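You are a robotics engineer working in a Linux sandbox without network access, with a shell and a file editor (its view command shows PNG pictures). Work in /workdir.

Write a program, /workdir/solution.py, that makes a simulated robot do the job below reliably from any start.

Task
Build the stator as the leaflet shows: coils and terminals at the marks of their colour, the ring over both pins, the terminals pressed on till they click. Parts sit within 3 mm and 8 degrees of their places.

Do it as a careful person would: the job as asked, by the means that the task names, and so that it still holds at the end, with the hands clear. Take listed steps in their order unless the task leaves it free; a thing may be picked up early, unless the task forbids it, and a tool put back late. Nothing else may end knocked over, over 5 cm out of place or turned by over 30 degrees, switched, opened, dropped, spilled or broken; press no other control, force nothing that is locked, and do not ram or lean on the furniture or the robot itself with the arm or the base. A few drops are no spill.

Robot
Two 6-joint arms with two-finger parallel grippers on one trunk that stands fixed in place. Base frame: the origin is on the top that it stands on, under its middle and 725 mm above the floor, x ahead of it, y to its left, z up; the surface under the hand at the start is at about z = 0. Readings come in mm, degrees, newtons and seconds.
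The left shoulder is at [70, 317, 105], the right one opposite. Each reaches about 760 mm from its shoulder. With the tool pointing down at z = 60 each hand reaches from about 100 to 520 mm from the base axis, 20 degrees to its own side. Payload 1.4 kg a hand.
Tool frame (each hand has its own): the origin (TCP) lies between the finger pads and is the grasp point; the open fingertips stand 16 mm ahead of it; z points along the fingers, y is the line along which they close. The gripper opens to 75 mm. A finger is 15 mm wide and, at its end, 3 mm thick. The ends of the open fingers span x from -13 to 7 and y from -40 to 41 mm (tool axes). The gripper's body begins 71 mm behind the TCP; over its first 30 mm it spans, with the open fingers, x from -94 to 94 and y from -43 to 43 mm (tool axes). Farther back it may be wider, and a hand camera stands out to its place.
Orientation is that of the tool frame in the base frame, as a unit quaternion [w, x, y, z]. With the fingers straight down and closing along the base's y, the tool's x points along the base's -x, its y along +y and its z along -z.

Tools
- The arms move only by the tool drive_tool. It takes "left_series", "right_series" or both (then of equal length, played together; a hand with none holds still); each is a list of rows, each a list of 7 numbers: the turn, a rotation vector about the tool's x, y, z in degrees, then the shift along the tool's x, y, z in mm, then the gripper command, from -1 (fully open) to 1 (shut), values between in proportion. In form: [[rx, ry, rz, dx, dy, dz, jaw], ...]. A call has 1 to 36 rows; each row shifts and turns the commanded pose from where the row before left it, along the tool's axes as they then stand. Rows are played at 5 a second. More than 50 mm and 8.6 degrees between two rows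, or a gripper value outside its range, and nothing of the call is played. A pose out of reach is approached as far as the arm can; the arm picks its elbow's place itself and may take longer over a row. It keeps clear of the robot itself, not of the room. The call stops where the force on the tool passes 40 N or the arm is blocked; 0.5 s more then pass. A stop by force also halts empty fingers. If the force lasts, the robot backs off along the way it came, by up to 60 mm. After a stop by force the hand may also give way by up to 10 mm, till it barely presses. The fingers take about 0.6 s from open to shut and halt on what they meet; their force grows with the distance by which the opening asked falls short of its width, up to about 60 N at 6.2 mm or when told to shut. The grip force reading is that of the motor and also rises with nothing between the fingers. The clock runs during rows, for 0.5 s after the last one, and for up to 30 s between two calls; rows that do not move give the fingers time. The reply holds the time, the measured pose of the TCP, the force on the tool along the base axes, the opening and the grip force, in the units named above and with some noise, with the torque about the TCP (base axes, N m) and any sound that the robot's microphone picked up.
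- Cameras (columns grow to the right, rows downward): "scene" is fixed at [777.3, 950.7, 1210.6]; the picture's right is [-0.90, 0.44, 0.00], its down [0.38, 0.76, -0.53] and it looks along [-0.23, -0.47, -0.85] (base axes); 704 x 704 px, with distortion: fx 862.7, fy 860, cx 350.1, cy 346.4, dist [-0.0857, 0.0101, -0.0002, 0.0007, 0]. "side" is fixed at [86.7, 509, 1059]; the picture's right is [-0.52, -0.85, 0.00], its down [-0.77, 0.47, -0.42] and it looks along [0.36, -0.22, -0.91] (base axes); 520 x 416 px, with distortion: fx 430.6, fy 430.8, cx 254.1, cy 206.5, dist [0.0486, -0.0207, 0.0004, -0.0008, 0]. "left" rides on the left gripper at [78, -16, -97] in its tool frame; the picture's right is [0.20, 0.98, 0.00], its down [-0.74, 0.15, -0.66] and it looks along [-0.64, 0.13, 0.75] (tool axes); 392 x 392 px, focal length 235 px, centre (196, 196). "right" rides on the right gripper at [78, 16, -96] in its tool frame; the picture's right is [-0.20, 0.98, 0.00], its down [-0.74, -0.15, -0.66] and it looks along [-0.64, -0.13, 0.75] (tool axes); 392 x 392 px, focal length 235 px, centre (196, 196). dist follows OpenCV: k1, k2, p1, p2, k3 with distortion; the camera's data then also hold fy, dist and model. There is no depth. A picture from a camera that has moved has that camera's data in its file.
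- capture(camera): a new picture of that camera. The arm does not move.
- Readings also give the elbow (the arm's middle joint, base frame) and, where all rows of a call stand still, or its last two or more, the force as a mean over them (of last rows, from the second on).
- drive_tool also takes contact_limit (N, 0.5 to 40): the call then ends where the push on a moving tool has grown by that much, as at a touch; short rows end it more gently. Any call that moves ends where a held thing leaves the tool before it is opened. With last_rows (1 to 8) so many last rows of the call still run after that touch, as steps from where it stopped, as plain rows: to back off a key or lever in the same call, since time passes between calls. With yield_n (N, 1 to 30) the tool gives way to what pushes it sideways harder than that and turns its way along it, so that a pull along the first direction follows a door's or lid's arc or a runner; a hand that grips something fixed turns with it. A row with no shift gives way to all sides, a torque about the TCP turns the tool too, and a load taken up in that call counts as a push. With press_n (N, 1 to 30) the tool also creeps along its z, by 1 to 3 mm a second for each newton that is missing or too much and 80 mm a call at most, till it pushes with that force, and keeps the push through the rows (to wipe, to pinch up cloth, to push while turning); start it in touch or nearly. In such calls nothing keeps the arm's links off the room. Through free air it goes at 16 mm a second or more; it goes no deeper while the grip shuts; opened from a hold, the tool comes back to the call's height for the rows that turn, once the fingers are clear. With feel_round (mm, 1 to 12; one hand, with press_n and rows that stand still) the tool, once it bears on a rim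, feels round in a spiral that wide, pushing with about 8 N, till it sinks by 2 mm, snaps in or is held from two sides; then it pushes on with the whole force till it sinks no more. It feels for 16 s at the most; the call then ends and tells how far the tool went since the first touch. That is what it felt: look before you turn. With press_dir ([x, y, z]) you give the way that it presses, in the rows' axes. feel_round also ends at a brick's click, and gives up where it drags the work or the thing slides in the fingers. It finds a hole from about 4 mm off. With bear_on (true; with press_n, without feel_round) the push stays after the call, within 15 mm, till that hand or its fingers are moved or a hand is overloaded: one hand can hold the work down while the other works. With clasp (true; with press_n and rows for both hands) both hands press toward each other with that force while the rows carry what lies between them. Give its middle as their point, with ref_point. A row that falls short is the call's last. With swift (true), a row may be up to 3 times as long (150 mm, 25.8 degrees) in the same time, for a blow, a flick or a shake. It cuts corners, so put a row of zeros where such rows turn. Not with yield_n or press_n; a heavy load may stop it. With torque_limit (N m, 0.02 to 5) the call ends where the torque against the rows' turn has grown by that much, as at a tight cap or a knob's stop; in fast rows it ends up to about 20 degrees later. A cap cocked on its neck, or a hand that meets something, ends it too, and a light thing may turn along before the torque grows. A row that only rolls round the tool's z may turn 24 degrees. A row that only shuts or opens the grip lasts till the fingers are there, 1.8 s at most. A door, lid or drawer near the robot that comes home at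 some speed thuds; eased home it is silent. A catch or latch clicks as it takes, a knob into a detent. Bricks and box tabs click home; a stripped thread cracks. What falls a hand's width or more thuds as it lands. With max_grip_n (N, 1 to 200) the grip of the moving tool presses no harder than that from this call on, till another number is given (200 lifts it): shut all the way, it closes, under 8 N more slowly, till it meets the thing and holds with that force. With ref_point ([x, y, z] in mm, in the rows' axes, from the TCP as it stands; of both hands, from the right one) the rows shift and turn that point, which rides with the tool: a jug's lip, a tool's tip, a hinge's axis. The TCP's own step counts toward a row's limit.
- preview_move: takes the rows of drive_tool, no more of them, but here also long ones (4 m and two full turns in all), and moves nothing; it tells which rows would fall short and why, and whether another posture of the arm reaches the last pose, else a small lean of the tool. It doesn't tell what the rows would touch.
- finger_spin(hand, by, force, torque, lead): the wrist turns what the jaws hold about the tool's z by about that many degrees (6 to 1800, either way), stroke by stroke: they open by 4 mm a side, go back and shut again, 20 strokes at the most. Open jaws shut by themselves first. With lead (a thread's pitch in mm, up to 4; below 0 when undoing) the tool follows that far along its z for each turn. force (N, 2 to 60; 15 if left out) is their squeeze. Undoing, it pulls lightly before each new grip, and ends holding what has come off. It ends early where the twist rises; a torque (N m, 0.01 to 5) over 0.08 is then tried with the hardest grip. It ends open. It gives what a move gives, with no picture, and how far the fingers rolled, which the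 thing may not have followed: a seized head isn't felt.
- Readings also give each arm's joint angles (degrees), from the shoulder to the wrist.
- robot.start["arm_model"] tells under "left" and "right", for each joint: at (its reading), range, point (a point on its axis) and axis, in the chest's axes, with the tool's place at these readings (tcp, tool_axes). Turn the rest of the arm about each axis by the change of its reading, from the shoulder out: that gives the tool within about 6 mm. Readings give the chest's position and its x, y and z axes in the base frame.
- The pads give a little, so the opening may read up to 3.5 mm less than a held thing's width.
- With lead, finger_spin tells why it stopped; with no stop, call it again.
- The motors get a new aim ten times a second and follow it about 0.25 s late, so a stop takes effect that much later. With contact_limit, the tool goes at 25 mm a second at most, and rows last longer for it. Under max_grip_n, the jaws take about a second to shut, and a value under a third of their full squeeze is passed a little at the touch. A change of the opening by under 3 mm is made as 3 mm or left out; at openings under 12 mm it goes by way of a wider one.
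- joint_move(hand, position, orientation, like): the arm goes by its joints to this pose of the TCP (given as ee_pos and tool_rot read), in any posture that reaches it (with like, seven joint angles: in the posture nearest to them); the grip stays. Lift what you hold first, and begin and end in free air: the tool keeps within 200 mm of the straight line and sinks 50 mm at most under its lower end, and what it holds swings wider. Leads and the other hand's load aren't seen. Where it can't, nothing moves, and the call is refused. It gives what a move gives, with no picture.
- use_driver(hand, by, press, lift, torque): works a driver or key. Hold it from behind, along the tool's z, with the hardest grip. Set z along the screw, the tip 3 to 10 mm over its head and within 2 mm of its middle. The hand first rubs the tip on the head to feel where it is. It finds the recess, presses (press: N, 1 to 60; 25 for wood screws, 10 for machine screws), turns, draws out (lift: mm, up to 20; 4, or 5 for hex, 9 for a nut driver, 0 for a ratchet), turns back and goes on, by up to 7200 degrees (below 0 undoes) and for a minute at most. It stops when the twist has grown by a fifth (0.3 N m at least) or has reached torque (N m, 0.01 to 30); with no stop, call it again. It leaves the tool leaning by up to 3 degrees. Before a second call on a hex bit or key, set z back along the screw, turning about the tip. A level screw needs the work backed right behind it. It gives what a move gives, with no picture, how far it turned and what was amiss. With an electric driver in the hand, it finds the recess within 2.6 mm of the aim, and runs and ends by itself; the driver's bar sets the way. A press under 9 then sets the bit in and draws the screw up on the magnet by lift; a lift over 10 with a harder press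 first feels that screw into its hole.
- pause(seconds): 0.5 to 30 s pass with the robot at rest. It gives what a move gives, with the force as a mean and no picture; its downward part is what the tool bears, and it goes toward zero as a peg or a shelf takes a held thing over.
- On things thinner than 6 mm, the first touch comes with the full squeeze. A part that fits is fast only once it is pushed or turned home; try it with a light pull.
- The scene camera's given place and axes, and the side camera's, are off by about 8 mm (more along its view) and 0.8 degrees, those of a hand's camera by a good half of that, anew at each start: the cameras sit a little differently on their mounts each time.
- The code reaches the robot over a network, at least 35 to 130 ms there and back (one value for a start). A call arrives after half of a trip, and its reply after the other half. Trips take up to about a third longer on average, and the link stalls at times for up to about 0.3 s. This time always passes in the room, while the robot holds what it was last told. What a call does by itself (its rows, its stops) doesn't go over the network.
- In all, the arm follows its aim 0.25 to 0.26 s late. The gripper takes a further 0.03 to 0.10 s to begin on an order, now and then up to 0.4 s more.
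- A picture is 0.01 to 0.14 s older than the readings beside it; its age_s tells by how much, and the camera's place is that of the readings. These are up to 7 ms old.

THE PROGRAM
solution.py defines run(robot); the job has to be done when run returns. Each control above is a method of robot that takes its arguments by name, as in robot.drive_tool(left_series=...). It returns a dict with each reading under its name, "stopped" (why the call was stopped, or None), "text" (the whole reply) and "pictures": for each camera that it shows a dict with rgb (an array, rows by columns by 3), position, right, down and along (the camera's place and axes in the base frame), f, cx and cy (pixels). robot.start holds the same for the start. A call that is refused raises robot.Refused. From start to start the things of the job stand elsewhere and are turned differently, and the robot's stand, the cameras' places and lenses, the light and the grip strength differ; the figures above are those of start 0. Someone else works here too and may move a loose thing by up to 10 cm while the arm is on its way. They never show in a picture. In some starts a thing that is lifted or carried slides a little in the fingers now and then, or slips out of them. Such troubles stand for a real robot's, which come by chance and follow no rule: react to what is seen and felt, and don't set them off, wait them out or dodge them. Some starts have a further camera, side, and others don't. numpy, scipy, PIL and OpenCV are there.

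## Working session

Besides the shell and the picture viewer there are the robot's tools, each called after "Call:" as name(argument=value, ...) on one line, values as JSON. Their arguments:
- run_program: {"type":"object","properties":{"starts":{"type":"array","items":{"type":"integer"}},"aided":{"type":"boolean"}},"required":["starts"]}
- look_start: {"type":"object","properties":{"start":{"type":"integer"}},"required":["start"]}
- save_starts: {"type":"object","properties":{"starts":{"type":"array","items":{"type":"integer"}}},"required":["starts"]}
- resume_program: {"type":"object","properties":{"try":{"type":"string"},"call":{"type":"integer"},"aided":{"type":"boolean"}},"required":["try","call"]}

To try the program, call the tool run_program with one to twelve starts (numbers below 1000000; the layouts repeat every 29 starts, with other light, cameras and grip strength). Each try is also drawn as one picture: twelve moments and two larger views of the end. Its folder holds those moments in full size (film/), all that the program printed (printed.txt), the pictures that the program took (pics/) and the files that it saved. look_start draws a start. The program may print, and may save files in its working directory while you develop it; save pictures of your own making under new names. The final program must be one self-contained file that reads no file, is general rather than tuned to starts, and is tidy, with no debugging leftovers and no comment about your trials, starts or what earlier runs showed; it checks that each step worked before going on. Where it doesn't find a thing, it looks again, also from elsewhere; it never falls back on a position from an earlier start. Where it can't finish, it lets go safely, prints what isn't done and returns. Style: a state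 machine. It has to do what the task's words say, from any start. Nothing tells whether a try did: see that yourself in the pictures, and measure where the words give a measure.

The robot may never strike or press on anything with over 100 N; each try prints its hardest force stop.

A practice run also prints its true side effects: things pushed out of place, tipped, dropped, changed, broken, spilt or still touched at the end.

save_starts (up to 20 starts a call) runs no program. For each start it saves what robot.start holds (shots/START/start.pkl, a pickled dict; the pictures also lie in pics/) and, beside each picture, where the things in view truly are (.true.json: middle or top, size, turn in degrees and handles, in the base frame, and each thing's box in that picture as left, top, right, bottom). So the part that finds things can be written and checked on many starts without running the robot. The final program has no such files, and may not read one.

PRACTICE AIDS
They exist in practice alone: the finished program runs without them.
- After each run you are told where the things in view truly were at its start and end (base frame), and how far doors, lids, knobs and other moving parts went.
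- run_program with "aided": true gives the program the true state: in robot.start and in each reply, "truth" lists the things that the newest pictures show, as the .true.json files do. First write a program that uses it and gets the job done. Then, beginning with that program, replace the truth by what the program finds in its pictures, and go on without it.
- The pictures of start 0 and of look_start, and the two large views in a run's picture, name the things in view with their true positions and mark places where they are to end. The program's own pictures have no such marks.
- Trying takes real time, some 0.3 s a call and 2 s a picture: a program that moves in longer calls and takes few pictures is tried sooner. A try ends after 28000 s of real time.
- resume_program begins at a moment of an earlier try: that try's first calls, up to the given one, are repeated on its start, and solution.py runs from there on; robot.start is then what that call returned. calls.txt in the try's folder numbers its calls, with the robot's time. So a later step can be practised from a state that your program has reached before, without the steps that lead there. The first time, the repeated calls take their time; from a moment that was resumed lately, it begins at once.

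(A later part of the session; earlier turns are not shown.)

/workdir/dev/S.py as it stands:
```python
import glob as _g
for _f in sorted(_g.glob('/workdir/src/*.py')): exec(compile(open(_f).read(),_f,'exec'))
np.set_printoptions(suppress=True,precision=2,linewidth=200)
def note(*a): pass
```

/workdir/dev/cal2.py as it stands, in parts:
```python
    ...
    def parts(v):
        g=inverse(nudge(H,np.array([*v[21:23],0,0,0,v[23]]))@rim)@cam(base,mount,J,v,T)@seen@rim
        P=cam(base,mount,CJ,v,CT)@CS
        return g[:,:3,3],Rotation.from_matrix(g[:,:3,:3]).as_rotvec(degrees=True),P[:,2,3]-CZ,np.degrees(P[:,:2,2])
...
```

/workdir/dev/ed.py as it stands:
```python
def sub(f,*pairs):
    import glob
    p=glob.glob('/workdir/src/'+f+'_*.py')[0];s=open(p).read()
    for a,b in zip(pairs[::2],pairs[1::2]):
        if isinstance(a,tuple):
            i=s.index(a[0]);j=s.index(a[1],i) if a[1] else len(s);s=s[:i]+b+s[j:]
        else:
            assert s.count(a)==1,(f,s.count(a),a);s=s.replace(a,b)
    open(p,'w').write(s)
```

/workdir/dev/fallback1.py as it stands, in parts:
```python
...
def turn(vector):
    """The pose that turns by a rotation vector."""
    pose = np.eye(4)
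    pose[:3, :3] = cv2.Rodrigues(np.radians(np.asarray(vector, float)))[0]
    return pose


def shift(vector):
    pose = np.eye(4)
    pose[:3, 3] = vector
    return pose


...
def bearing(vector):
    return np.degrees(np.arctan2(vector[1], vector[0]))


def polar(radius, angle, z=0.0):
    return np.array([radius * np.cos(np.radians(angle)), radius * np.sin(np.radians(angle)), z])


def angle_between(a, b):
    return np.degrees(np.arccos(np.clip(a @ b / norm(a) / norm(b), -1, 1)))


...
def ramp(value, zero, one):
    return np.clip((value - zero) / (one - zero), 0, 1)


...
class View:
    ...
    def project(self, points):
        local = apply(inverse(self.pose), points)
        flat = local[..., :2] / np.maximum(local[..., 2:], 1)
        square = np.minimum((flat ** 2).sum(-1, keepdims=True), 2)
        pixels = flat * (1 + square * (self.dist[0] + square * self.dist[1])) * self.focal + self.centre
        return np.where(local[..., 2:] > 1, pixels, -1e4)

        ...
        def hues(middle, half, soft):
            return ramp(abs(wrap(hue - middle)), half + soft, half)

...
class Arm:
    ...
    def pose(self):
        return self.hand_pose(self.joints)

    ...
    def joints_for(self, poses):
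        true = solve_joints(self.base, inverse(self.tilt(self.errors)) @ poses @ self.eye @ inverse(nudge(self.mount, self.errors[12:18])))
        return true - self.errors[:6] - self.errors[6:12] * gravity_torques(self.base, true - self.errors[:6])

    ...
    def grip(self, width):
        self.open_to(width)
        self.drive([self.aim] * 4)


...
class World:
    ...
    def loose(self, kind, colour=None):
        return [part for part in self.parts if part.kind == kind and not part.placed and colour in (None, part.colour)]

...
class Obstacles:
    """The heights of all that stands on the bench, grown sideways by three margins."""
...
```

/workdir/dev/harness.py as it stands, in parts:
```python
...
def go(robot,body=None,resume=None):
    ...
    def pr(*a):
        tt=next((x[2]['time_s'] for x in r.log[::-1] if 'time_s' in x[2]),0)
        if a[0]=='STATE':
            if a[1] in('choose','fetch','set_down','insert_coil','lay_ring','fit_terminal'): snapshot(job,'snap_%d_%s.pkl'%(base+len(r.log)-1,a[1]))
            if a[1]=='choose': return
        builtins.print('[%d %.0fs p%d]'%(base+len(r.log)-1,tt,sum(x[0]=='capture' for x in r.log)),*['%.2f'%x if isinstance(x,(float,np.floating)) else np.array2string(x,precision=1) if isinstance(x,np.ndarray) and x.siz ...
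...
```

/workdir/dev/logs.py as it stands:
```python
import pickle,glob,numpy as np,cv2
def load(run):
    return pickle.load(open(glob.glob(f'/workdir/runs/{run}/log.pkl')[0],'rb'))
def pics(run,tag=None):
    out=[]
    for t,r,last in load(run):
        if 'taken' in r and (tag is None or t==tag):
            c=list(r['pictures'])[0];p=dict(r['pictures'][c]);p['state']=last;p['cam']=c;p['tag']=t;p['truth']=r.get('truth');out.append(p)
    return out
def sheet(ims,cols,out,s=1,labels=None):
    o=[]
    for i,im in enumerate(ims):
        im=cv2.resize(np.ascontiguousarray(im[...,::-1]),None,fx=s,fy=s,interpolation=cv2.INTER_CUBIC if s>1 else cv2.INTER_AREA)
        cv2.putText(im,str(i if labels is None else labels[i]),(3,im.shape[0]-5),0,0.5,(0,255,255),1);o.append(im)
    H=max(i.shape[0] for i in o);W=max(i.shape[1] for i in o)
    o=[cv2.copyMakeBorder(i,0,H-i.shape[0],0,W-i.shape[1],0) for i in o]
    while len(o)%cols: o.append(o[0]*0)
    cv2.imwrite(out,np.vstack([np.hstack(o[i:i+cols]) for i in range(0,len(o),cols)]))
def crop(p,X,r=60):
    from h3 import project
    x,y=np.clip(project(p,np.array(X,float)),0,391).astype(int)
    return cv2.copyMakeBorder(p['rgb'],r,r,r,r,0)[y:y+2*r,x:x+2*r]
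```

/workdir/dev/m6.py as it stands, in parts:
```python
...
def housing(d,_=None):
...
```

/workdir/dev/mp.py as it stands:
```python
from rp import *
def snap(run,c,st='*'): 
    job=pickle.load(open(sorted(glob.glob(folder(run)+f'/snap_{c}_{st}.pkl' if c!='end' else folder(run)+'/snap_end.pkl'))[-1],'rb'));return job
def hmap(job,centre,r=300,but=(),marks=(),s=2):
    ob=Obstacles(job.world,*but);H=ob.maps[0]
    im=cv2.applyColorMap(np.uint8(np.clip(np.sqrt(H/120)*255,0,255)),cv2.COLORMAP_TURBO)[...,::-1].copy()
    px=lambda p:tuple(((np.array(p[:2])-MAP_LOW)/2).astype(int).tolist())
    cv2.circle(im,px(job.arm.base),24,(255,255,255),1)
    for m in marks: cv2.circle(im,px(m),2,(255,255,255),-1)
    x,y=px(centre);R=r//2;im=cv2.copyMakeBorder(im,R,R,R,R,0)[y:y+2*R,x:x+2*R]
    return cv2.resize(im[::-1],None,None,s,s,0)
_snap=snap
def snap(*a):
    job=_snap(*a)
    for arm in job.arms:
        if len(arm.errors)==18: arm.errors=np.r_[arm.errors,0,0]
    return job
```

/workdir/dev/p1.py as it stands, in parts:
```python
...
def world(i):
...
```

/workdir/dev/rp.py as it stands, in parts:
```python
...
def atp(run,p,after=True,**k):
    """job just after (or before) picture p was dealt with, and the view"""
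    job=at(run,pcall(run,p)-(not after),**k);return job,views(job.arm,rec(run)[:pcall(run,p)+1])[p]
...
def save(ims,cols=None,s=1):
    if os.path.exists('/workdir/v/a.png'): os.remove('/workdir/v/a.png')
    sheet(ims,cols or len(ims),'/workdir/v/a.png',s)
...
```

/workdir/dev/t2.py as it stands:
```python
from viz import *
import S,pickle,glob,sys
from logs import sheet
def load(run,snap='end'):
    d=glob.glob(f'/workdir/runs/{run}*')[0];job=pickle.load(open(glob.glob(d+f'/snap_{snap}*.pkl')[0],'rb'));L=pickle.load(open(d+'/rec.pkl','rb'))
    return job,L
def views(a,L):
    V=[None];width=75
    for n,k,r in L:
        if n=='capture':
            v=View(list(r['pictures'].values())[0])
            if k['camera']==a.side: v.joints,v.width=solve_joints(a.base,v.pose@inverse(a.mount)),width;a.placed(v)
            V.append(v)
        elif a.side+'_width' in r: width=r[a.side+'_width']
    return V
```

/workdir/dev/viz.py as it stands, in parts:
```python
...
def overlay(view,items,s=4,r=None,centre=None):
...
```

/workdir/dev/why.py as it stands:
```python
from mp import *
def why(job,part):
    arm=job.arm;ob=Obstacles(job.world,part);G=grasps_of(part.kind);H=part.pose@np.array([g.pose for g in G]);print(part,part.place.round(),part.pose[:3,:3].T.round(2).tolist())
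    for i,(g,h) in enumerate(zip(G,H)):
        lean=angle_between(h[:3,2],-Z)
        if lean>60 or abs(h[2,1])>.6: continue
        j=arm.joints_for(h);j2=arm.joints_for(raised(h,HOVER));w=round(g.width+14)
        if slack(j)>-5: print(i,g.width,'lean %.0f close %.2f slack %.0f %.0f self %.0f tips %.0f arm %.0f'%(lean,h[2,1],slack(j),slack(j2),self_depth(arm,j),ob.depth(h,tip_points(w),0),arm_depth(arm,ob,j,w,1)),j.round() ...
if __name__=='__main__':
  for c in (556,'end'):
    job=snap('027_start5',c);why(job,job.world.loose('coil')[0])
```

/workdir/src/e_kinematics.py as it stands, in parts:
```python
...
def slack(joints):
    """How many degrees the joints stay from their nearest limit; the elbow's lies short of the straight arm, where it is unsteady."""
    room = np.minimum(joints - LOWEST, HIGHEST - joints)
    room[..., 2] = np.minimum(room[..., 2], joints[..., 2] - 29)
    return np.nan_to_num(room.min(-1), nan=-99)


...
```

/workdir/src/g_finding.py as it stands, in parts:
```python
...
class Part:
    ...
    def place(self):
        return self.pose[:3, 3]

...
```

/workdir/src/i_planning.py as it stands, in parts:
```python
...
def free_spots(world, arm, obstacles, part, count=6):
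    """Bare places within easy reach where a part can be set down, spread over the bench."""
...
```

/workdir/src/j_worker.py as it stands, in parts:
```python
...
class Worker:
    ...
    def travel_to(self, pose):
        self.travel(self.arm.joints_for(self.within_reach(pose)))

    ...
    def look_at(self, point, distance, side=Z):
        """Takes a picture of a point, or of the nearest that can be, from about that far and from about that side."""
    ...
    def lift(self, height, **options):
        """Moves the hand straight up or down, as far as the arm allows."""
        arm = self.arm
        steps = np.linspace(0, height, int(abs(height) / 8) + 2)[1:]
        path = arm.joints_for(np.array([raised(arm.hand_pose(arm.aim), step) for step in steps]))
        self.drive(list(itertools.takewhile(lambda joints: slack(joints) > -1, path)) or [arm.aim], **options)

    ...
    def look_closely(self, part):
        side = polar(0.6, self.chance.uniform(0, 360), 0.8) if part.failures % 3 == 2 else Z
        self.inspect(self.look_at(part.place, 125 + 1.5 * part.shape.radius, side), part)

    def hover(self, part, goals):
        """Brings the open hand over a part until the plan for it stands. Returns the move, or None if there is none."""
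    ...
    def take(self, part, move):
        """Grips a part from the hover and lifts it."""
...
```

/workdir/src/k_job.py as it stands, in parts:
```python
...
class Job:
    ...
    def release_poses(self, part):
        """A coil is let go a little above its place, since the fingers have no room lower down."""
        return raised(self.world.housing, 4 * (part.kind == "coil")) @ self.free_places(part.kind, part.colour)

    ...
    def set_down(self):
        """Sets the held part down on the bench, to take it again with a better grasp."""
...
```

View /workdir/v/a.png

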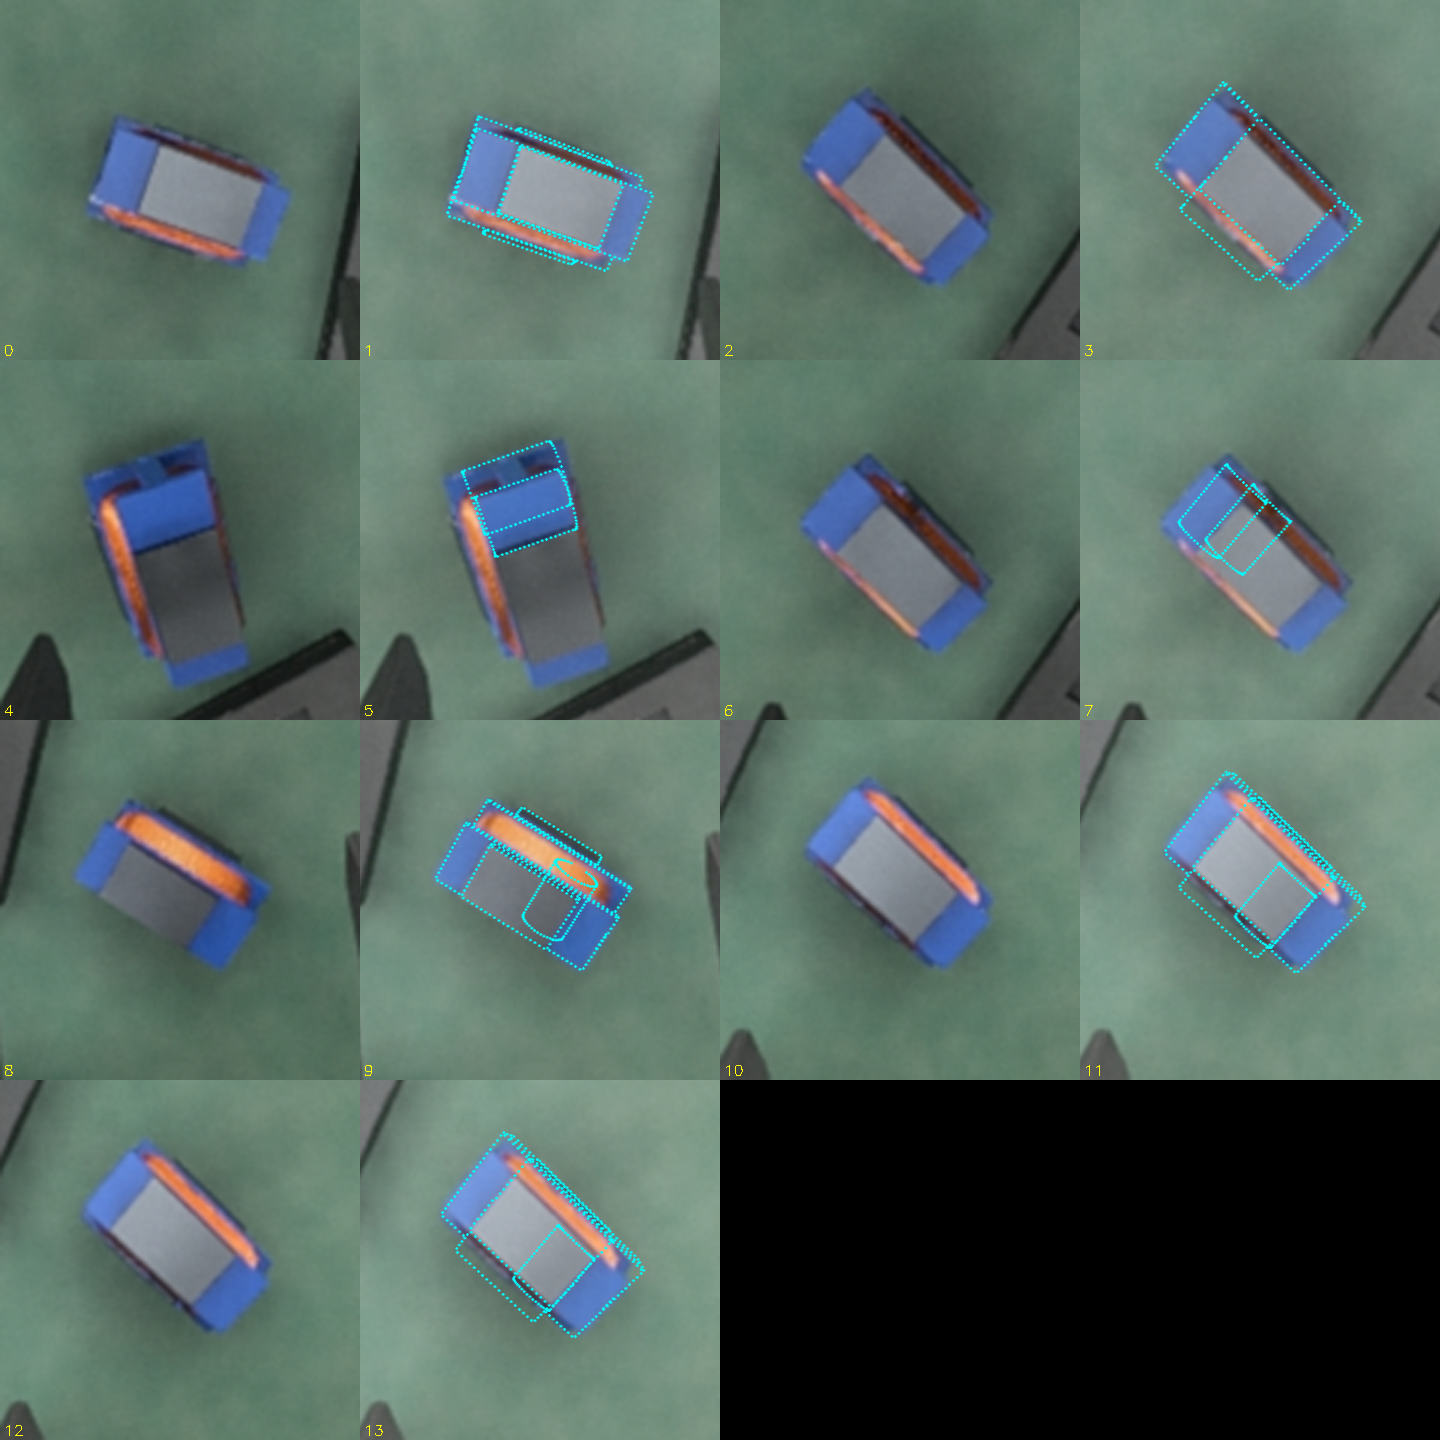

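```bash
cd /workdir && dev/lg 029_start5 955 1280 'settle|lower|STATE|] housing|opened|lifted|raked' | cut -c1-150 | head -90
```

```text
[959 1250s p179] PRINT Trouble: the red terminal isn't where it was.
[966 1256s p182] survey [ 308. -492.    0.] 16 14
[969 1257s p183] take red terminal [ 313.3 -493.    14. ] [-0. -0.  1.] 7.50 17.82 0.16 grasp 0 0 0.52 [ 10.1  19.  -31.2 -15.9  12.2  -0.3]
[972 1260s p184] take red terminal [ 312.8 -494.2   14. ] [-0. -0.  1.] 8.40 20.58 0.35 grasp 0 0 -1.00 [-0.5 -1.2  0.  -0.   0.   0.9]
[978 1267s p184] shut 13.80 49.9 [-0.4 -0.5  0.5]
[981 1269s p185] hold 23.01 [-0.1 -0.3  0.   0.1 -1.3 -0. ] 13.80
[981 1269s p185] in hand [-0.7 -0.3 -0.2  0.1 -1.3 -0. ]
[986 1279s p186] hold 19.88 [ 0.4 -0.   0.  -0.   1.1 -0. ] 13.80
[986 1279s p186] ring 177.26 179.15 [-0.8 -0.   0.9  0.1 -0.7 -0.3]
[989 1282s p187] hold 15.09 [-0.   0.   0.   0.   0.2 -0. ] 13.80
[989 1282s p187] ring 160.92 164.27 [-0.6 -0.1  1.   0.1 -0.3 -0.4]
[990 1286s p187] lined up [-0.6  0.1 15.9  0.2  0.1 -0.1]
[992 1288s p187] STOPPED row 5 (right hand) [-1.4  0.3  0.8]
[992 1288s p187] in [-0.4  1.9 10.2  0.4  0.1 -0.1]
[993 1289s p187]   bearing 119.65 [1.2 0.4 3.9]
[993 1289s p187] leant [-0.5 -0.3  9.8 -0.1  0.2 -0.1]
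[997 1295s p188] hold 11.91 [-0.1  0.   0.  -0.1 -0.2  0. ] 13.80
[997 1295s p188] ring 164.39 168.77 [-0.7 -0.1  0.5  0.2 -0.5 -0.5]
[998 1298s p188] lined up [ 0.1 -0.7 16.1 -0.2  0.1  0.1]
[1000 1300s p188] STOPPED row 5 (right hand) [-0.3 -0.7 -0.3]
[1000 1300s p188] in [-0.5  1.   9.6 -0.2  0.4  0. ]
[1001 1302s p188]   bearing 109.64 [-0.4  0.3  5.3]
[1001 1302s p188] leant [-0.5  0.3  1.3 -0.2  0.4  0. ]
[1002 1304s p188]   bearing 108.39 [-2.7  0.3 13.4]
[1003 1307s p188]   eased 109.18 [-2.5 -1.2  4.4]
[1003 1307s p188] pressed [-0.8  0.9  0.8 -1.1  0.9 -0.1] 0
[1004 1309s p188]   bearing 105.59 [-4.5  0.9 22.3]
[1005 1312s p188]   eased 107.95 [-1.5 -0.2  4.5]
[1005 1312s p188] pressed [-1.3  1.1 -0.4 -0.8  1.3 -0.1] 1
[1009 1314s p189] MEASURE red terminal [ 0.1 -0.1  0.3  0.4  0.5 -0.1] [17, 8, 8, 0]
[1013 1319s p190] drag blue terminal [ 787.1 -377.4    7.6] [-69.6   7.4   0. ] [ 801.2 -377.    22.9] [ -7.5  77.1  32.7   4.1  -7.7 -95.9]
[1016 1327s p191] drag blue terminal [ 792.4 -380.     7.6] [-65.2  25.3   0. ] [ 807.1 -387.7   22.5] [ -8.4  78.4  33.8  -2.3  -7.4 -95.1]
[1039 1347s p193] drag blue terminal [ 767.1 -371.5    7.6] [-65.4  24.8   0. ] [ 777.1 -380.8   19.8] [-5.2 73.7 32.7 11.7  7.8 63.1]
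[1042 1354s p194] drag blue terminal [ 775.8 -368.8    7.6] [-65.6  24.5   0. ] [ 791.6 -376.6   21.4] [ -7.9  75.6  33.    9.5  -6.6 -95.9]
[1047 1370s p194] STOPPED row 5 (right hand) [-1.1  0.1  0.3]
[1047 1370s p194] PRINT Trouble: something is under the fingers.
[1053 1374s p195] PRINT Trouble: the blue terminal isn't where it was.
[1060 1381s p198] survey [ 356. -236.    0.] 15 15
[1063 1384s p199] survey [ 756. -380.    0.] 16 15
[1066 1386s p200] drag blue terminal [ 767.6 -368.5    7.6] [-65.6  24.5   0. ] [ 777.6 -377.8   19.8] [-5.  73.8 32.4 11.8  7.8 63.1]
[1069 1393s p201] drag blue terminal [ 774.3 -368.9    7.6] [-65.6  24.5   0. ] [ 792.9 -377.8   20.3] [ -8.   76.6  31.1  10.3  -6.6 -95.9]
[1091 1421s p203] drag blue terminal [ 745.6 -367.9    7.6] [-69.7   6.9   0. ] [ 772.5 -372.2   15.3] [-3.9 69.9 42.3  9.8  6.5 93. ]
[1094 1428s p204] drag blue terminal [ 750.2 -365.     7.6] [-65.6  24.4   0. ] [ 774.8 -377.1   15.3] [-2.1 74.4 33.2 14.1 -2.8 86.2]
[1116 1449s p206] drag blue terminal [ 724.3 -360.9    7.6] [-69.7   6.4   0. ] [ 741.5 -363.8   17.4] [-3.  69.2 34.8 30.1  5.1 94. ]
[1119 1452s p207] drag blue terminal [ 728.4 -357.3    7.6] [-65.8  23.8   0. ] [ 751.9 -367.5   16.7] [ -7.9  68.6  38.8  22.6  -5.1 -96.7]
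[1142 1477s p209] drag blue terminal [ 699.1 -353.5    7.6] [-69.8   5.8   0. ] [ 717.1 -356.1   17.9] [-2.3 63.  44.2 30.8  4.6 94.1]
[1145 1488s p210] drag blue terminal [ 701.7 -350.9    7.6] [-69.8   5.5   0. ] [ 719.8 -351.7   17.9] [-0.1 67.5 35.4 35.  -2.8 84.7]
[1166 1509s p212] take blue terminal [ 657.2 -353.9    7.6] [ 1. -0.  0.] 171.12 13.05 0.17 grasp 25 None 16.68 [ 50.4 -24.5 -62.5  68.7 -33.4 -79.9]
[1169 1514s p213] take blue terminal [ 660.3 -354.3    7.4] [-1.  0. -0.] 81.73 23.18 0.26 grasp 25 None 15.09 [ 3.1 -1.3 -0.2  1.6 -0.2  4.8]
[1176 1523s p213] shut 27.20 50.2 [-0.4  0.2  2.4]
[1179 1525s p214] hold 32.04 [ 0.5 -0.6 -0.   0.1 -0.  -0.2] 27.20
[1179 1525s p214] in hand [ 2.9 -0.6  0.   0.1 -0.  -0.2]
[1183 1530s p215] hold 26.17 [-0.1 -0.2 -0.   0.1 -0.  -0.2] 27.20
[1186 1534s p215] STOPPED row 5 (right hand) [ 1.  -0.6  1.1]
[1186 1534s p215]   down True [ 0.9 -0.9  1.3 -0.3 -0.1  0.3]
[1195 1543s p217] take blue terminal [ 317.2 -494.     7.6] [-1. -0.  0.] 94.55 22.79 0.31 grasp 4 None 10.35 [ -8.7  -5.3 -37.  -31.  -38.4  81.3]
[1198 1549s p218] take blue terminal [ 321.1 -493.1    7.6] [-1. -0.  0.] 95.81 33.67 0.52 grasp 4 None 5.77 [ 3.9  1.2  0.  -0.2 -0.  -2. ]
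[1204 1556s p218] STOPPED row 1 (right hand) [-0.8  0.5 -0.3]
[1205 1558s p218] shut 13.90 50.3 [ 0.6  0.  -0.6]
[1208 1559s p219] hold 16.10 [-0.5 -0.9 -0.1 -0.1  0.2 -0.1] 13.90
[1208 1559s p219] in hand [ 1.2 -0.9  2.1 -0.1  0.2 -0.1]
[1212 1566s p220] hold 9.69 [ 0.4  0.3  0.   0.  -0.2  0. ] 13.90
[1216 1569s p220]   down False [-0.4 -0.6 -3.6 -0.3  0.3  0. ]
[1221 1574s p221] PRINT Trouble: the blue terminal isn't where it was.
[1228 1579s p224] survey [ 300. -492.    0.] 16 15
[1231 1582s p225] PRINT Trouble: the blue terminal isn't where it was.
[1238 1592s p228] survey [ 516. -124.    0.] 15 15
[1241 1595s p229] survey [ 172. -284.    0.] 15 15
[1244 1598s p230] survey [ 300. -500.    0.] 16 15
[1247 1600s p231] PRINT Trouble: the blue terminal isn't where it was.
[1254 1610s p234] survey [500.  36.   0.] 15 15
[1257 1614s p235] survey [  36. -228.    0.] 15 15
[1260 1618s p236] survey [ 452. -260.    0.] 15 15
[1263 1622s p237] survey [292. 164.   0.] 15 15
[1266 1629s p238] survey [  92. -444.    0.] 15 15
[1269 1636s p239] survey [ 652. -124.    0.] 16 15
[1272 1644s p240] survey [ 940. -196.    0.] 16 15
[1275 1648s p241] survey [ 260. -188.    0.] 16 15
[1275 1648s p241] survey [-44.  36.   0.] 16 15
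[1278 1659s p242] survey [ 316. -500.    0.] 17 15
[1278 1659s p242] PRINT Not done: 1 x blue terminal not in place.
[1280 1663s p242] end real 1366 cpu 320
```

```bash
cd /workdir/dev && cat >> rp.py <<'E'
def crops(run,ps,place,cols=6,r=40,s=3,rad=50):
    ims=[]
    for p in ps:
        job,v=atp(run,p)
        near=[q for q in job.world.parts if norm(q.place[:2]-place[:2])<rad]
        for q in near: print(p,q,q.place.round(1),q.pose[2,:3].round(2),round(bearing(q.pose[:3,2])),round(q.quality),round(q.detail,2),q.sure)
        x,y=v.project(np.array(place,float)).round().astype(int).clip(0,391)
        im=np.pad(np.uint8(v.rgb),((r,r),(r,r),(0,0)))[y:y+2*r,x:x+2*r];o=np.pad(np.array(overlay(v,[(q.shape,q.pose) for q in near],s)),((s*r,s*r),(s*r,s*r),(0,0)))[s*y:s*y+2*s*r,s*x:s*x+2*s*r]
        ims+=[cv2.resize(im,None,None,s,s,cv2.INTER_CUBIC),o]
    save(ims,cols)
E
cat > x.py <<'E'
from why import *
crops('029_start5',(179,182,221,224,225,230,231,242),[316,-494,14],6,40,3)
E
python3 x.py
```

```text
Trouble: the red terminal isn't where it was.
182 red terminal [ 313.3 -492.4   14. ] [-0.  0.  1.] -16 13 1.14 False
Trouble: the blue terminal isn't where it was.
224 blue terminal [ 313.2 -495.1   14. ] [-0.  0.  1.] -52 12 1.16 False
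Trouble: the blue terminal isn't where it was.
230 blue terminal [ 312.9 -493.9   14. ] [-0.  0.  1.] -51 16 1.13 False
Trouble: the blue terminal isn't where it was.
Not done: 1 x blue terminal not in place.
242 blue terminal [ 311.7 -493.4   14. ] [-0.  0.  1.] -29 13 1.13 False
```

View /workdir/v/a.png

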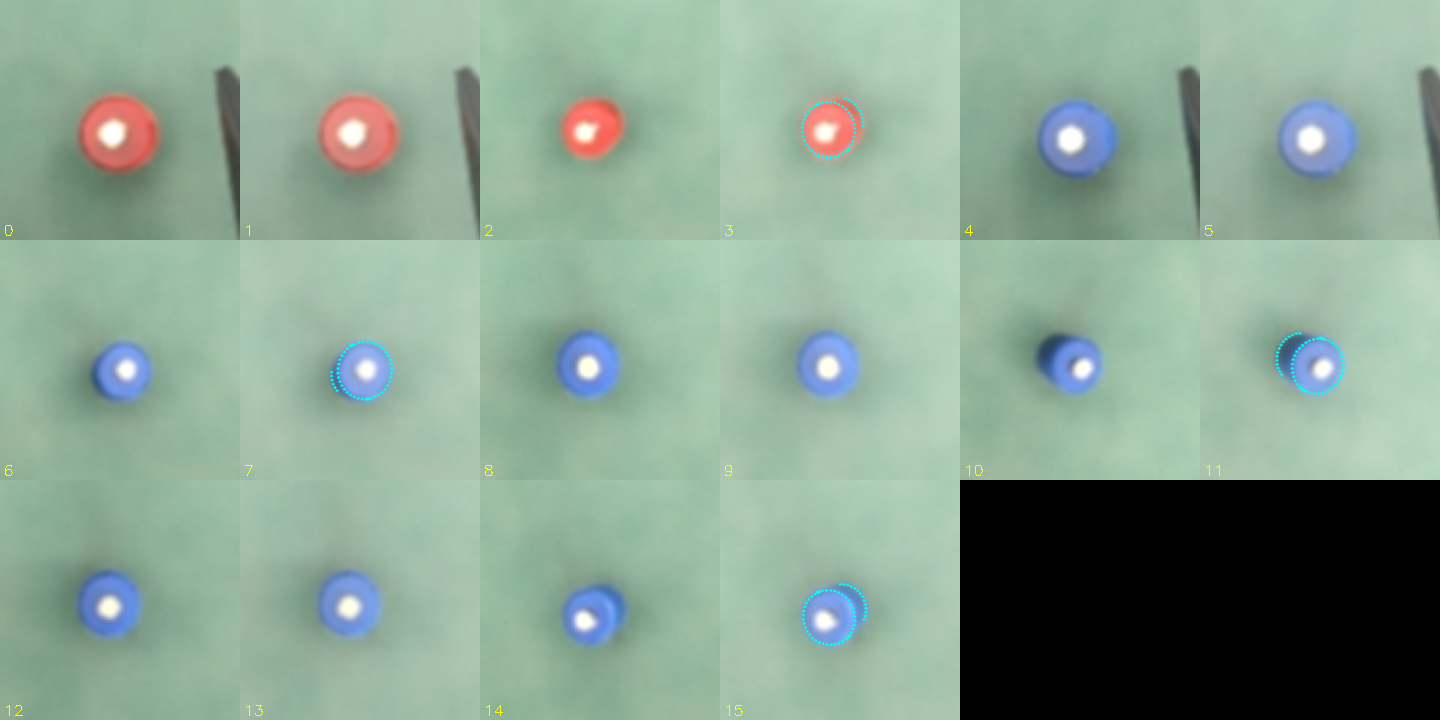

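```bash
cd /workdir/dev && cat t2.py | head -30; cat viz.py truth.py rec.py S.py; ls ../runs; ls ../runs/029_start5 | grep -v snap; ls ../shots/5 ../shots/5/pics; python3 -c "
import json;d=json.load(open('/workdir/shots/5/pics/000_scene.true.json'));print(str(d)[:900])"; cat ../src/a_geometry.py ../src/b_shape.py
```

```text
from viz import *
import S,pickle,glob,sys
from logs import sheet
def load(run,snap='end'):
    d=glob.glob(f'/workdir/runs/{run}*')[0];job=pickle.load(open(glob.glob(d+f'/snap_{snap}*.pkl')[0],'rb'));L=pickle.load(open(d+'/rec.pkl','rb'))
    return job,L
def views(a,L):
    V=[None];width=75
    for n,k,r in L:
        if n=='capture':
            v=View(list(r['pictures'].values())[0])
            if k['camera']==a.side: v.joints,v.width=solve_joints(a.base,v.pose@inverse(a.mount)),width;a.placed(v)
            V.append(v)
        elif a.side+'_width' in r: width=r[a.side+'_width']
    return V
from S import *
def overlay(view,items,s=4,r=None,centre=None):
    im=cv2.resize(np.clip((view.rgb/255)**0.8*255,0,255).astype(np.uint8),None,fx=s,fy=s,interpolation=cv2.INTER_CUBIC)
    for shape,pose in items:
        _,px,*_=visible_edges(view,shape,pose)
        for u in px: cv2.circle(im,tuple(((u+.5)*s*4-2).astype(int)),3,(0,255,255),-1,cv2.LINE_AA,2)
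    if r:
        c=view.project(items[0][1][:3,3] if centre is None else centre);x,y=(np.clip(c,0,391)*s).astype(int);R=int(r*s)
        im=cv2.copyMakeBorder(im,R,R,R,R,0)[y:y+2*R,x:x+2*R]
    return im
def fitdims(make,d0,shots,free,sigma,rounds=(3,2,2,1.5,1.5),wprior=0.3,verbose=True):
    """shots: list of dict(views=[(view,arg)],pose,prior); make(dims,arg)->blocks"""
    d=dict(d0)
    for reach in rounds:
        H=np.diag(np.full(len(free),wprior**2));g=H@np.array([d0[k]-d[k] for k in free]);tot=[]
        cache={}
        def get(arg):
            if arg not in cache:
                sh=Shape(make(d,arg));dv=[]
                for k in free:
                    e=dict(d);e[k]+=0.01;dv.append([(np.array(b[0],float)-a[0])/0.01 for a,b in zip(sh.blocks,make(e,arg))])
                # per-edge-sample derivative
                P=[];D=[]
                for bi,((c,_),hull) in enumerate(zip(sh.blocks,sh.hulls)):
                    for face,nb in enumerate(hull.neighbors):
                        for opp,other in enumerate(nb):
                            n=hull.equations[[face,other],:3]
                            if other>face and n[0]@n[1]<0.9999:
                                i,j=np.delete(hull.simplices[face],opp);cnt=max(1,round(norm(c[j]-c[i])/sh.spacing))
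                                for k in range(cnt):
                                    t=(k+.5)/cnt;P.append(c[i]+(c[j]-c[i])*t);D.append([v[bi][i]*(1-t)+v[bi][j]*t for v in dv])
                from scipy.spatial import cKDTree
                cache[arg]=(sh,cKDTree(P),np.array(D))
            return cache[arg]
        for s in shots:
            s['pose'],share,L=fit_pose([(v,get(a)[0]) for v,a in s['views']],s['pose'],s.get('sigma',sigma),(reach,),s['prior']);s['share']=share
            if share<0.25: continue
            n=6+len(free);M=np.zeros((n,n));b=np.zeros(n);M[:6,:6]=np.diag(1/np.array(s.get('sigma',sigma),float)**2);b[:6]=M[:6,:6]@difference(s['prior'],s['pose']);pose=s['pose']
            for view,a in s['views']:
                sh,tree,D=get(a);pts,nm,pl,w,_=measure_edges(view,sh,pose,reach)
                if not len(pts): continue
                W=apply(pose,pts);l=apply(inverse(view.pose),W);e=pl-(view.project(W)*nm).sum(1);sc=nm*view.focal/l[:,2:]
                gr=np.c_[sc,-(sc*l[:,:2]).sum(1)/l[:,2]]@view.pose[:3,:3].T
                J=np.c_[gr,np.radians(np.cross(W-pose[:3,3],gr)),np.einsum('nfk,nk->nf',D[tree.query(pts)[1]],gr@pose[:3,:3])]
                t=w/(1+(e/(reach*.5))**2)**2/0.5;M+=J.T@(J*t[:,None]);b+=J.T@(t*e)
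            K=M[6:,:6]@np.linalg.inv(M[:6,:6]);H+=M[6:,6:]-K@M[:6,6:];g+=b[6:]-K@b[:6];tot.append(share)
        x=np.linalg.solve(H,g)*1.3
        for k,v in zip(free,x): d[k]+=v
    sd=np.sqrt(np.diag(np.linalg.inv(H)))
    if verbose: print(len(tot),'/',len(shots),'share %.2f'%np.mean(tot),' '.join('%s=%.2f(%.2f)'%(k,d[k],s) for k,s in zip(free,sd)))
    return d
import json,glob,pickle,numpy as np
def things(i):
    T={}
    for f in glob.glob(f'/workdir/shots/{i}/pics/*.true.json'):
        for t in json.load(open(f))['things']:
            T[(t['name'],tuple(t['centre']))]=t
    return [T[k] for k in sorted(T)]
def start(i): return pickle.load(open(f'/workdir/shots/{i}/start.pkl','rb'))
import pickle,time,traceback,sys
class Rec:
    """records every call"""
    def __init__(s,robot): s._r=robot;s.start=robot.start;s.Refused=robot.Refused;s.log=[('start',{},robot.start)]
    def __getattr__(s,n):
        f=getattr(s._r,n)
        def g(**kw):
            r=f(**kw);s.log.append((n,kw,r if n!='preview_move' else {'text':r['text']}));return r
        return g
    def save(s): pickle.dump(s.log,open('rec.pkl','wb'))
def extra(r): return [l for l in r['text'].split('\n') if not l.startswith(('time_s','left_','right_','chest')) and 'joints allow' not in l]
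import glob as _g
for _f in sorted(_g.glob('/workdir/src/*.py')): exec(compile(open(_f).read(),_f,'exec'))
np.set_printoptions(suppress=True,precision=2,linewidth=200)
def note(*a): pass
020_start0
020_start1
020_start3
020_start7
021_start0
021_start1
021_start3
021_start7
022_start3
023_start3
024_start0
024_start1
024_start21
024_start7
025_start1
025_start21
025_start5
025_start7
026_start21
026_start7
027_start1
027_start21
027_start5
027_start7
028_start1
029_start13
029_start2
029_start5
029_start8
calls.txt
film
film.png
log.txt
pics
printed.txt
rec.pkl
solution.py
../shots/5:
pics
start.pkl

../shots/5/pics:
000_left.json
000_left.png
000_left.true.json
000_right.json
000_right.png
000_right.true.json
000_scene.json
000_scene.png
000_scene.true.json
000_side.json
000_side.png
000_side.true.json
{'time_s': 0.0, 'things': [{'name': 'red coil', 'centre': [174.0, -64.0, 31.0], 'size': [35.0, 33.0, 51.0], 'yaw': -45.0, 'tilt': 0, 'foot_top_z': [5.0, 56.0], 'box': [241, 277, 262, 306]}, {'name': 'red coil', 'centre': [555.0, -298.0, 26.0], 'size': [35.0, 33.0, 51.0], 'yaw': 37.0, 'tilt': 0, 'foot_top_z': [0.0, 51.0], 'box': [418, 412, 444, 447]}, {'name': 'yellow coil', 'centre': [224.0, -113.0, 31.0], 'size': [35.0, 33.0, 51.0], 'yaw': -45.0, 'tilt': 0, 'foot_top_z': [5.0, 56.0], 'box': [257, 298, 278, 327]}, {'name': 'yellow coil', 'centre': [404.0, -396.0, 31.0], 'size': [35.0, 33.0, 51.0], 'yaw': -46.0, 'tilt': 0, 'foot_top_z': [5.0, 56.0], 'box': [309, 440, 334, 476]}, {'name': 'blue coil', 'centre': [139.0, -99.0, 31.0], 'size': [35.0, 33.0, 51.0], 'yaw': -45.0, 'tilt': 0, 'foot_top_z': [5.0, 56.0], 'box': [217, 286, 238, 315]}, {'name': 'blue coil', 'centre': [612.0, -349.0, 2
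"""Builds the stator: twelve coils into the housing, the ring over its pins, three terminals onto the ring.

Lengths are in mm and angles in degrees. A pose is a 4 x 4 matrix, in the base frame unless said otherwise.
"""
import copy
import heapq
import itertools
import re
from contextlib import suppress
from dataclasses import dataclass, replace
from functools import cached_property, lru_cache

import cv2
import numpy as np
from scipy.optimize import least_squares
from scipy.spatial import ConvexHull
from scipy.spatial.transform import Rotation

# ---------------------------------------------------------------------------------------------- geometry

X, Y, Z = np.eye(3)
norm = np.linalg.norm


def turn(vector):
    """The pose that turns by a rotation vector."""
    pose = np.eye(4)
    pose[:3, :3] = cv2.Rodrigues(np.radians(np.asarray(vector, float)))[0]
    return pose


def shift(vector):
    pose = np.eye(4)
    pose[:3, 3] = vector
    return pose


def inverse(pose):
    return np.linalg.inv(pose)


def apply(pose, points):
    return np.asarray(points, float) @ pose[:3, :3].T + pose[:3, 3]


def rotation_vector(pose):
    return Rotation.from_matrix(pose[:3, :3]).as_rotvec(degrees=True)


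def nudge(pose, step):
    """Shifts a pose by step[:3] and turns it about its own origin by step[3:], both in the outer axes."""
    result = turn(step[3:]) @ pose
    result[:3, 3] = pose[:3, 3] + step[:3]
    return result


def difference(pose, origin):
    """The step that nudges origin into pose."""
    return np.r_[pose[:3, 3] - origin[:3, 3], rotation_vector(pose @ inverse(origin))]


def between(start, end, share):
    return nudge(start, share * difference(end, start))


def raised(pose, height):
    return shift(height * Z) @ pose


def bearing(vector):
    return np.degrees(np.arctan2(vector[1], vector[0]))


def polar(radius, angle, z=0.0):
    return np.array([radius * np.cos(np.radians(angle)), radius * np.sin(np.radians(angle)), z])


def angle_between(a, b):
    return np.degrees(np.arccos(np.clip(a @ b / norm(a) / norm(b), -1, 1)))


def wrap(angle):
    return (angle + 180) % 360 - 180


def ramp(value, zero, one):
    return np.clip((value - zero) / (one - zero), 0, 1)


def grid(*axes):
    return np.stack(np.meshgrid(*axes), -1).astype(float)
# ---------------------------------------------------------------------------------------------- shapes

RED, YELLOW, BLUE, COPPER, GREY, DARK, BRASS, TABLE, NOTHING = range(9)
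COLOURS = {RED: "red", YELLOW: "yellow", BLUE: "blue"}


class Shape:
    """A rigid body made of convex blocks, each given by its corners and its material."""

    def __init__(self, blocks, spacing=1.5):
        self.blocks = [(np.asarray(corners, float), material) for corners, material in blocks]
        self.spacing = spacing
        self.materials = np.array([material for _, material in blocks])
        self.corners = np.vstack([corners for corners, _ in self.blocks])
        self.radius = norm(self.corners, axis=1).max()
        self.hulls = [ConvexHull(corners) for corners, _ in self.blocks]
        faces = [np.unique(hull.equations.round(4) + 0.0, axis=0) for hull in self.hulls]
        most = max(map(len, faces))
        self.planes = np.array([np.resize(planes, (most, 4)) for planes in faces], np.float32)
        self.middles = np.array([(corners.min(0) + corners.max(0)) / 2 for corners, _ in self.blocks])
        self.radii = np.array([norm(corners - middle, axis=1).max() for (corners, _), middle in zip(self.blocks, self.middles)])

    @cached_property
    def edges(self):
        """Points along the edges that lie in no other block, with the edge's direction, its faces' normals and its material."""
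        rows = []
        for (corners, material), hull in zip(self.blocks, self.hulls):
            for face, neighbours in enumerate(hull.neighbors):
                for opposite, other in enumerate(neighbours):
                    normals = hull.equations[[face, other], :3]
                    if other > face and normals[0] @ normals[1] < 0.9999:
                        a, b = corners[np.delete(hull.simplices[face], opposite)]
                        count = max(1, round(norm(b - a) / self.spacing))
                        rows += [[a + (b - a) * (k + 0.5) / count, (b - a) / norm(b - a), *normals, [material] * 3] for k in range(count)]
        rows = np.array(rows)
        return rows[self.distance(rows[:, 0]) > -0.05]

    def distance(self, points):
        """How far the points lie outside the body at least; below zero inside it."""
        heights = points.astype(np.float32) @ self.planes[..., :3].reshape(-1, 3).T + self.planes[..., 3].ravel()
        return heights.reshape(len(points), *self.planes.shape[:2]).max(2).min(1)

    def cast(self, origin, rays):
        """Range, material and normal where each unit ray first meets the body."""
        ranges, materials, normals = np.full(len(rays), np.inf), np.full(len(rays), NOTHING), np.zeros((len(rays), 3))
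        offsets = self.middles - origin
        ray, block = np.nonzero(rays @ offsets.T > np.sqrt(np.maximum((offsets ** 2).sum(1) - self.radii ** 2, 0)))
        planes = self.planes[block]
        slope = np.einsum("nfk,nk->nf", planes[..., :3], rays[ray].astype(np.float32))
        slope[slope == 0] = 1e-9
        crossing = -(self.planes[..., :3] @ origin + self.planes[..., 3]).astype(np.float32)[block] / slope
        entries = np.where(slope < 0, crossing, -np.inf)
        entry = entries.max(1)
        hits = np.flatnonzero((entry > 0) & (entry < np.where(slope > 0, crossing, np.inf).min(1)))
        hits = hits[np.argsort(-entry[hits])]
        ranges[ray[hits]] = entry[hits]
        materials[ray[hits]] = self.materials[block[hits]]
        normals[ray[hits]] = planes[hits, entries[hits].argmax(1), :3]
        return ranges, materials, normals


def prism(outline, low, high):
    return [[x, y, z] for x, y in outline for z in (low, high)]


def box(x0, x1, y0, y1, z0, z1):
    return prism(itertools.product((x0, x1), (y0, y1)), z0, z1)


def mirrored(outline):
    """An outline together with its mirror image in y; points on the axis are kept once."""
    return [*outline, *((x, -y) for x, y in outline if y)]


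def cylinder(radius, low, high, centre=(0, 0), sides=16):
    return prism([polar(radius, 360 * k / sides)[:2] + centre[:2] for k in range(sides)], low, high)


def annulus(inner, outer, low, high, material, sides=36):
    angles = np.linspace(0, 360, sides + 1)
    return [(prism([polar(radius, angle)[:2] for radius in (inner, outer) for angle in pair], low, high), material)
            for pair in zip(angles, angles[1:])]
```

```bash
cd /workdir/dev && python3 - <<'E'
from ed import sub
sub('d','''        grey = ramp(colour, 0.38, 0.26) * (1 - table)
        return np.stack([hues(-2, 11, 6) * ramp(colour, 0.22, 0.38), hues(50, 9, 6) * ramp(colour, 0.26, 0.42),
''','''        glare = hues(57, 6, 5) * ramp(colour, 0.13, 0.22) * ramp(value, 190, 220)
        grey = ramp(colour, 0.38, 0.26) * (1 - table) * (1 - glare)
        return np.stack([hues(-2, 11, 6) * ramp(colour, 0.22, 0.38), np.maximum(hues(50, 9, 6) * ramp(colour, 0.26, 0.42), glare),
''')
E
cat > ../solution.py <<'E'
import sys;sys.path.insert(0,'/workdir/dev')
from harness import *
def body(job,pr):
    state=job.fold_arms
    while state!=job.choose: state=state()
    w,arm,world,robot=job.worker,job.arm,job.world,job.robot;rng=np.random.default_rng(int(world.housing[0,3]*100));log=[]
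    def shots(part,n):
        for k in range(n):
            with suppress(Trouble):
                side=Z if k<2 else polar(rng.uniform(0.2,0.7),rng.uniform(0,360),0.8);side=side if k<2 else side/norm(side)
                w.look_at(part.place+rng.normal(0,12,3)*[1,1,0],rng.uniform(130,240),side)
    coils=sorted(world.loose('coil'),key=lambda p:abs(norm(p.place-arm.base)-330))[:7]
    for part in coils+sorted(world.loose('terminal'),key=lambda p:abs(norm(p.place-arm.base)-330))[:2]:
        try:
            job.part=part;w.look_closely(part)
            move=w.hover(part,job.release_poses(part))
            if move is None: continue
            w.take(part,move)
            if part.kind=='terminal' and move.goal is None:
                job.move=move
                with suppress(Trouble): job.set_down()
                guess=move.pose[:3,3]
            else:
                spots=free_spots(world,arm,Obstacles(world,part),part);guess=spots[0]
                for k in range(30):
                    hand=shift(guess+rng.uniform(70,130)*Z)@turn(rng.normal(0,25,3)*[1,1,0])@turn((bearing(guess-arm.base)+rng.uniform(-80,80))*Z)@FLIP
                    if slack(arm.joints_for(hand))>5 and angle_between(hand[:3,2],-Z)>18: break
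                w.travel_to(hand);w.held=None;arm.grip(70)
            w.lift(40)
            T=w.robot=None
            w.look_at(guess,300);T=robot.log[-1][2]['truth'];T=T['things'] if isinstance(T,dict) else T
            T=[t for t in T if t['name']==str(part)];t=min(T,key=lambda t:norm(np.array(t['centre'])[:2]-guess[:2]))
            pr('dropped',t);part.pose=shift(t['centre'])
            if part not in world.parts: world.parts.append(part)
            shots(part,7)
        except (Trouble,ValueError) as e:
            pr('trouble',e)
            if w.held: w.held=None;arm.grip(70)
            with suppress(Trouble): w.lift(45)
def run(robot): go(robot,body)
E
```

```text
(no output)
```

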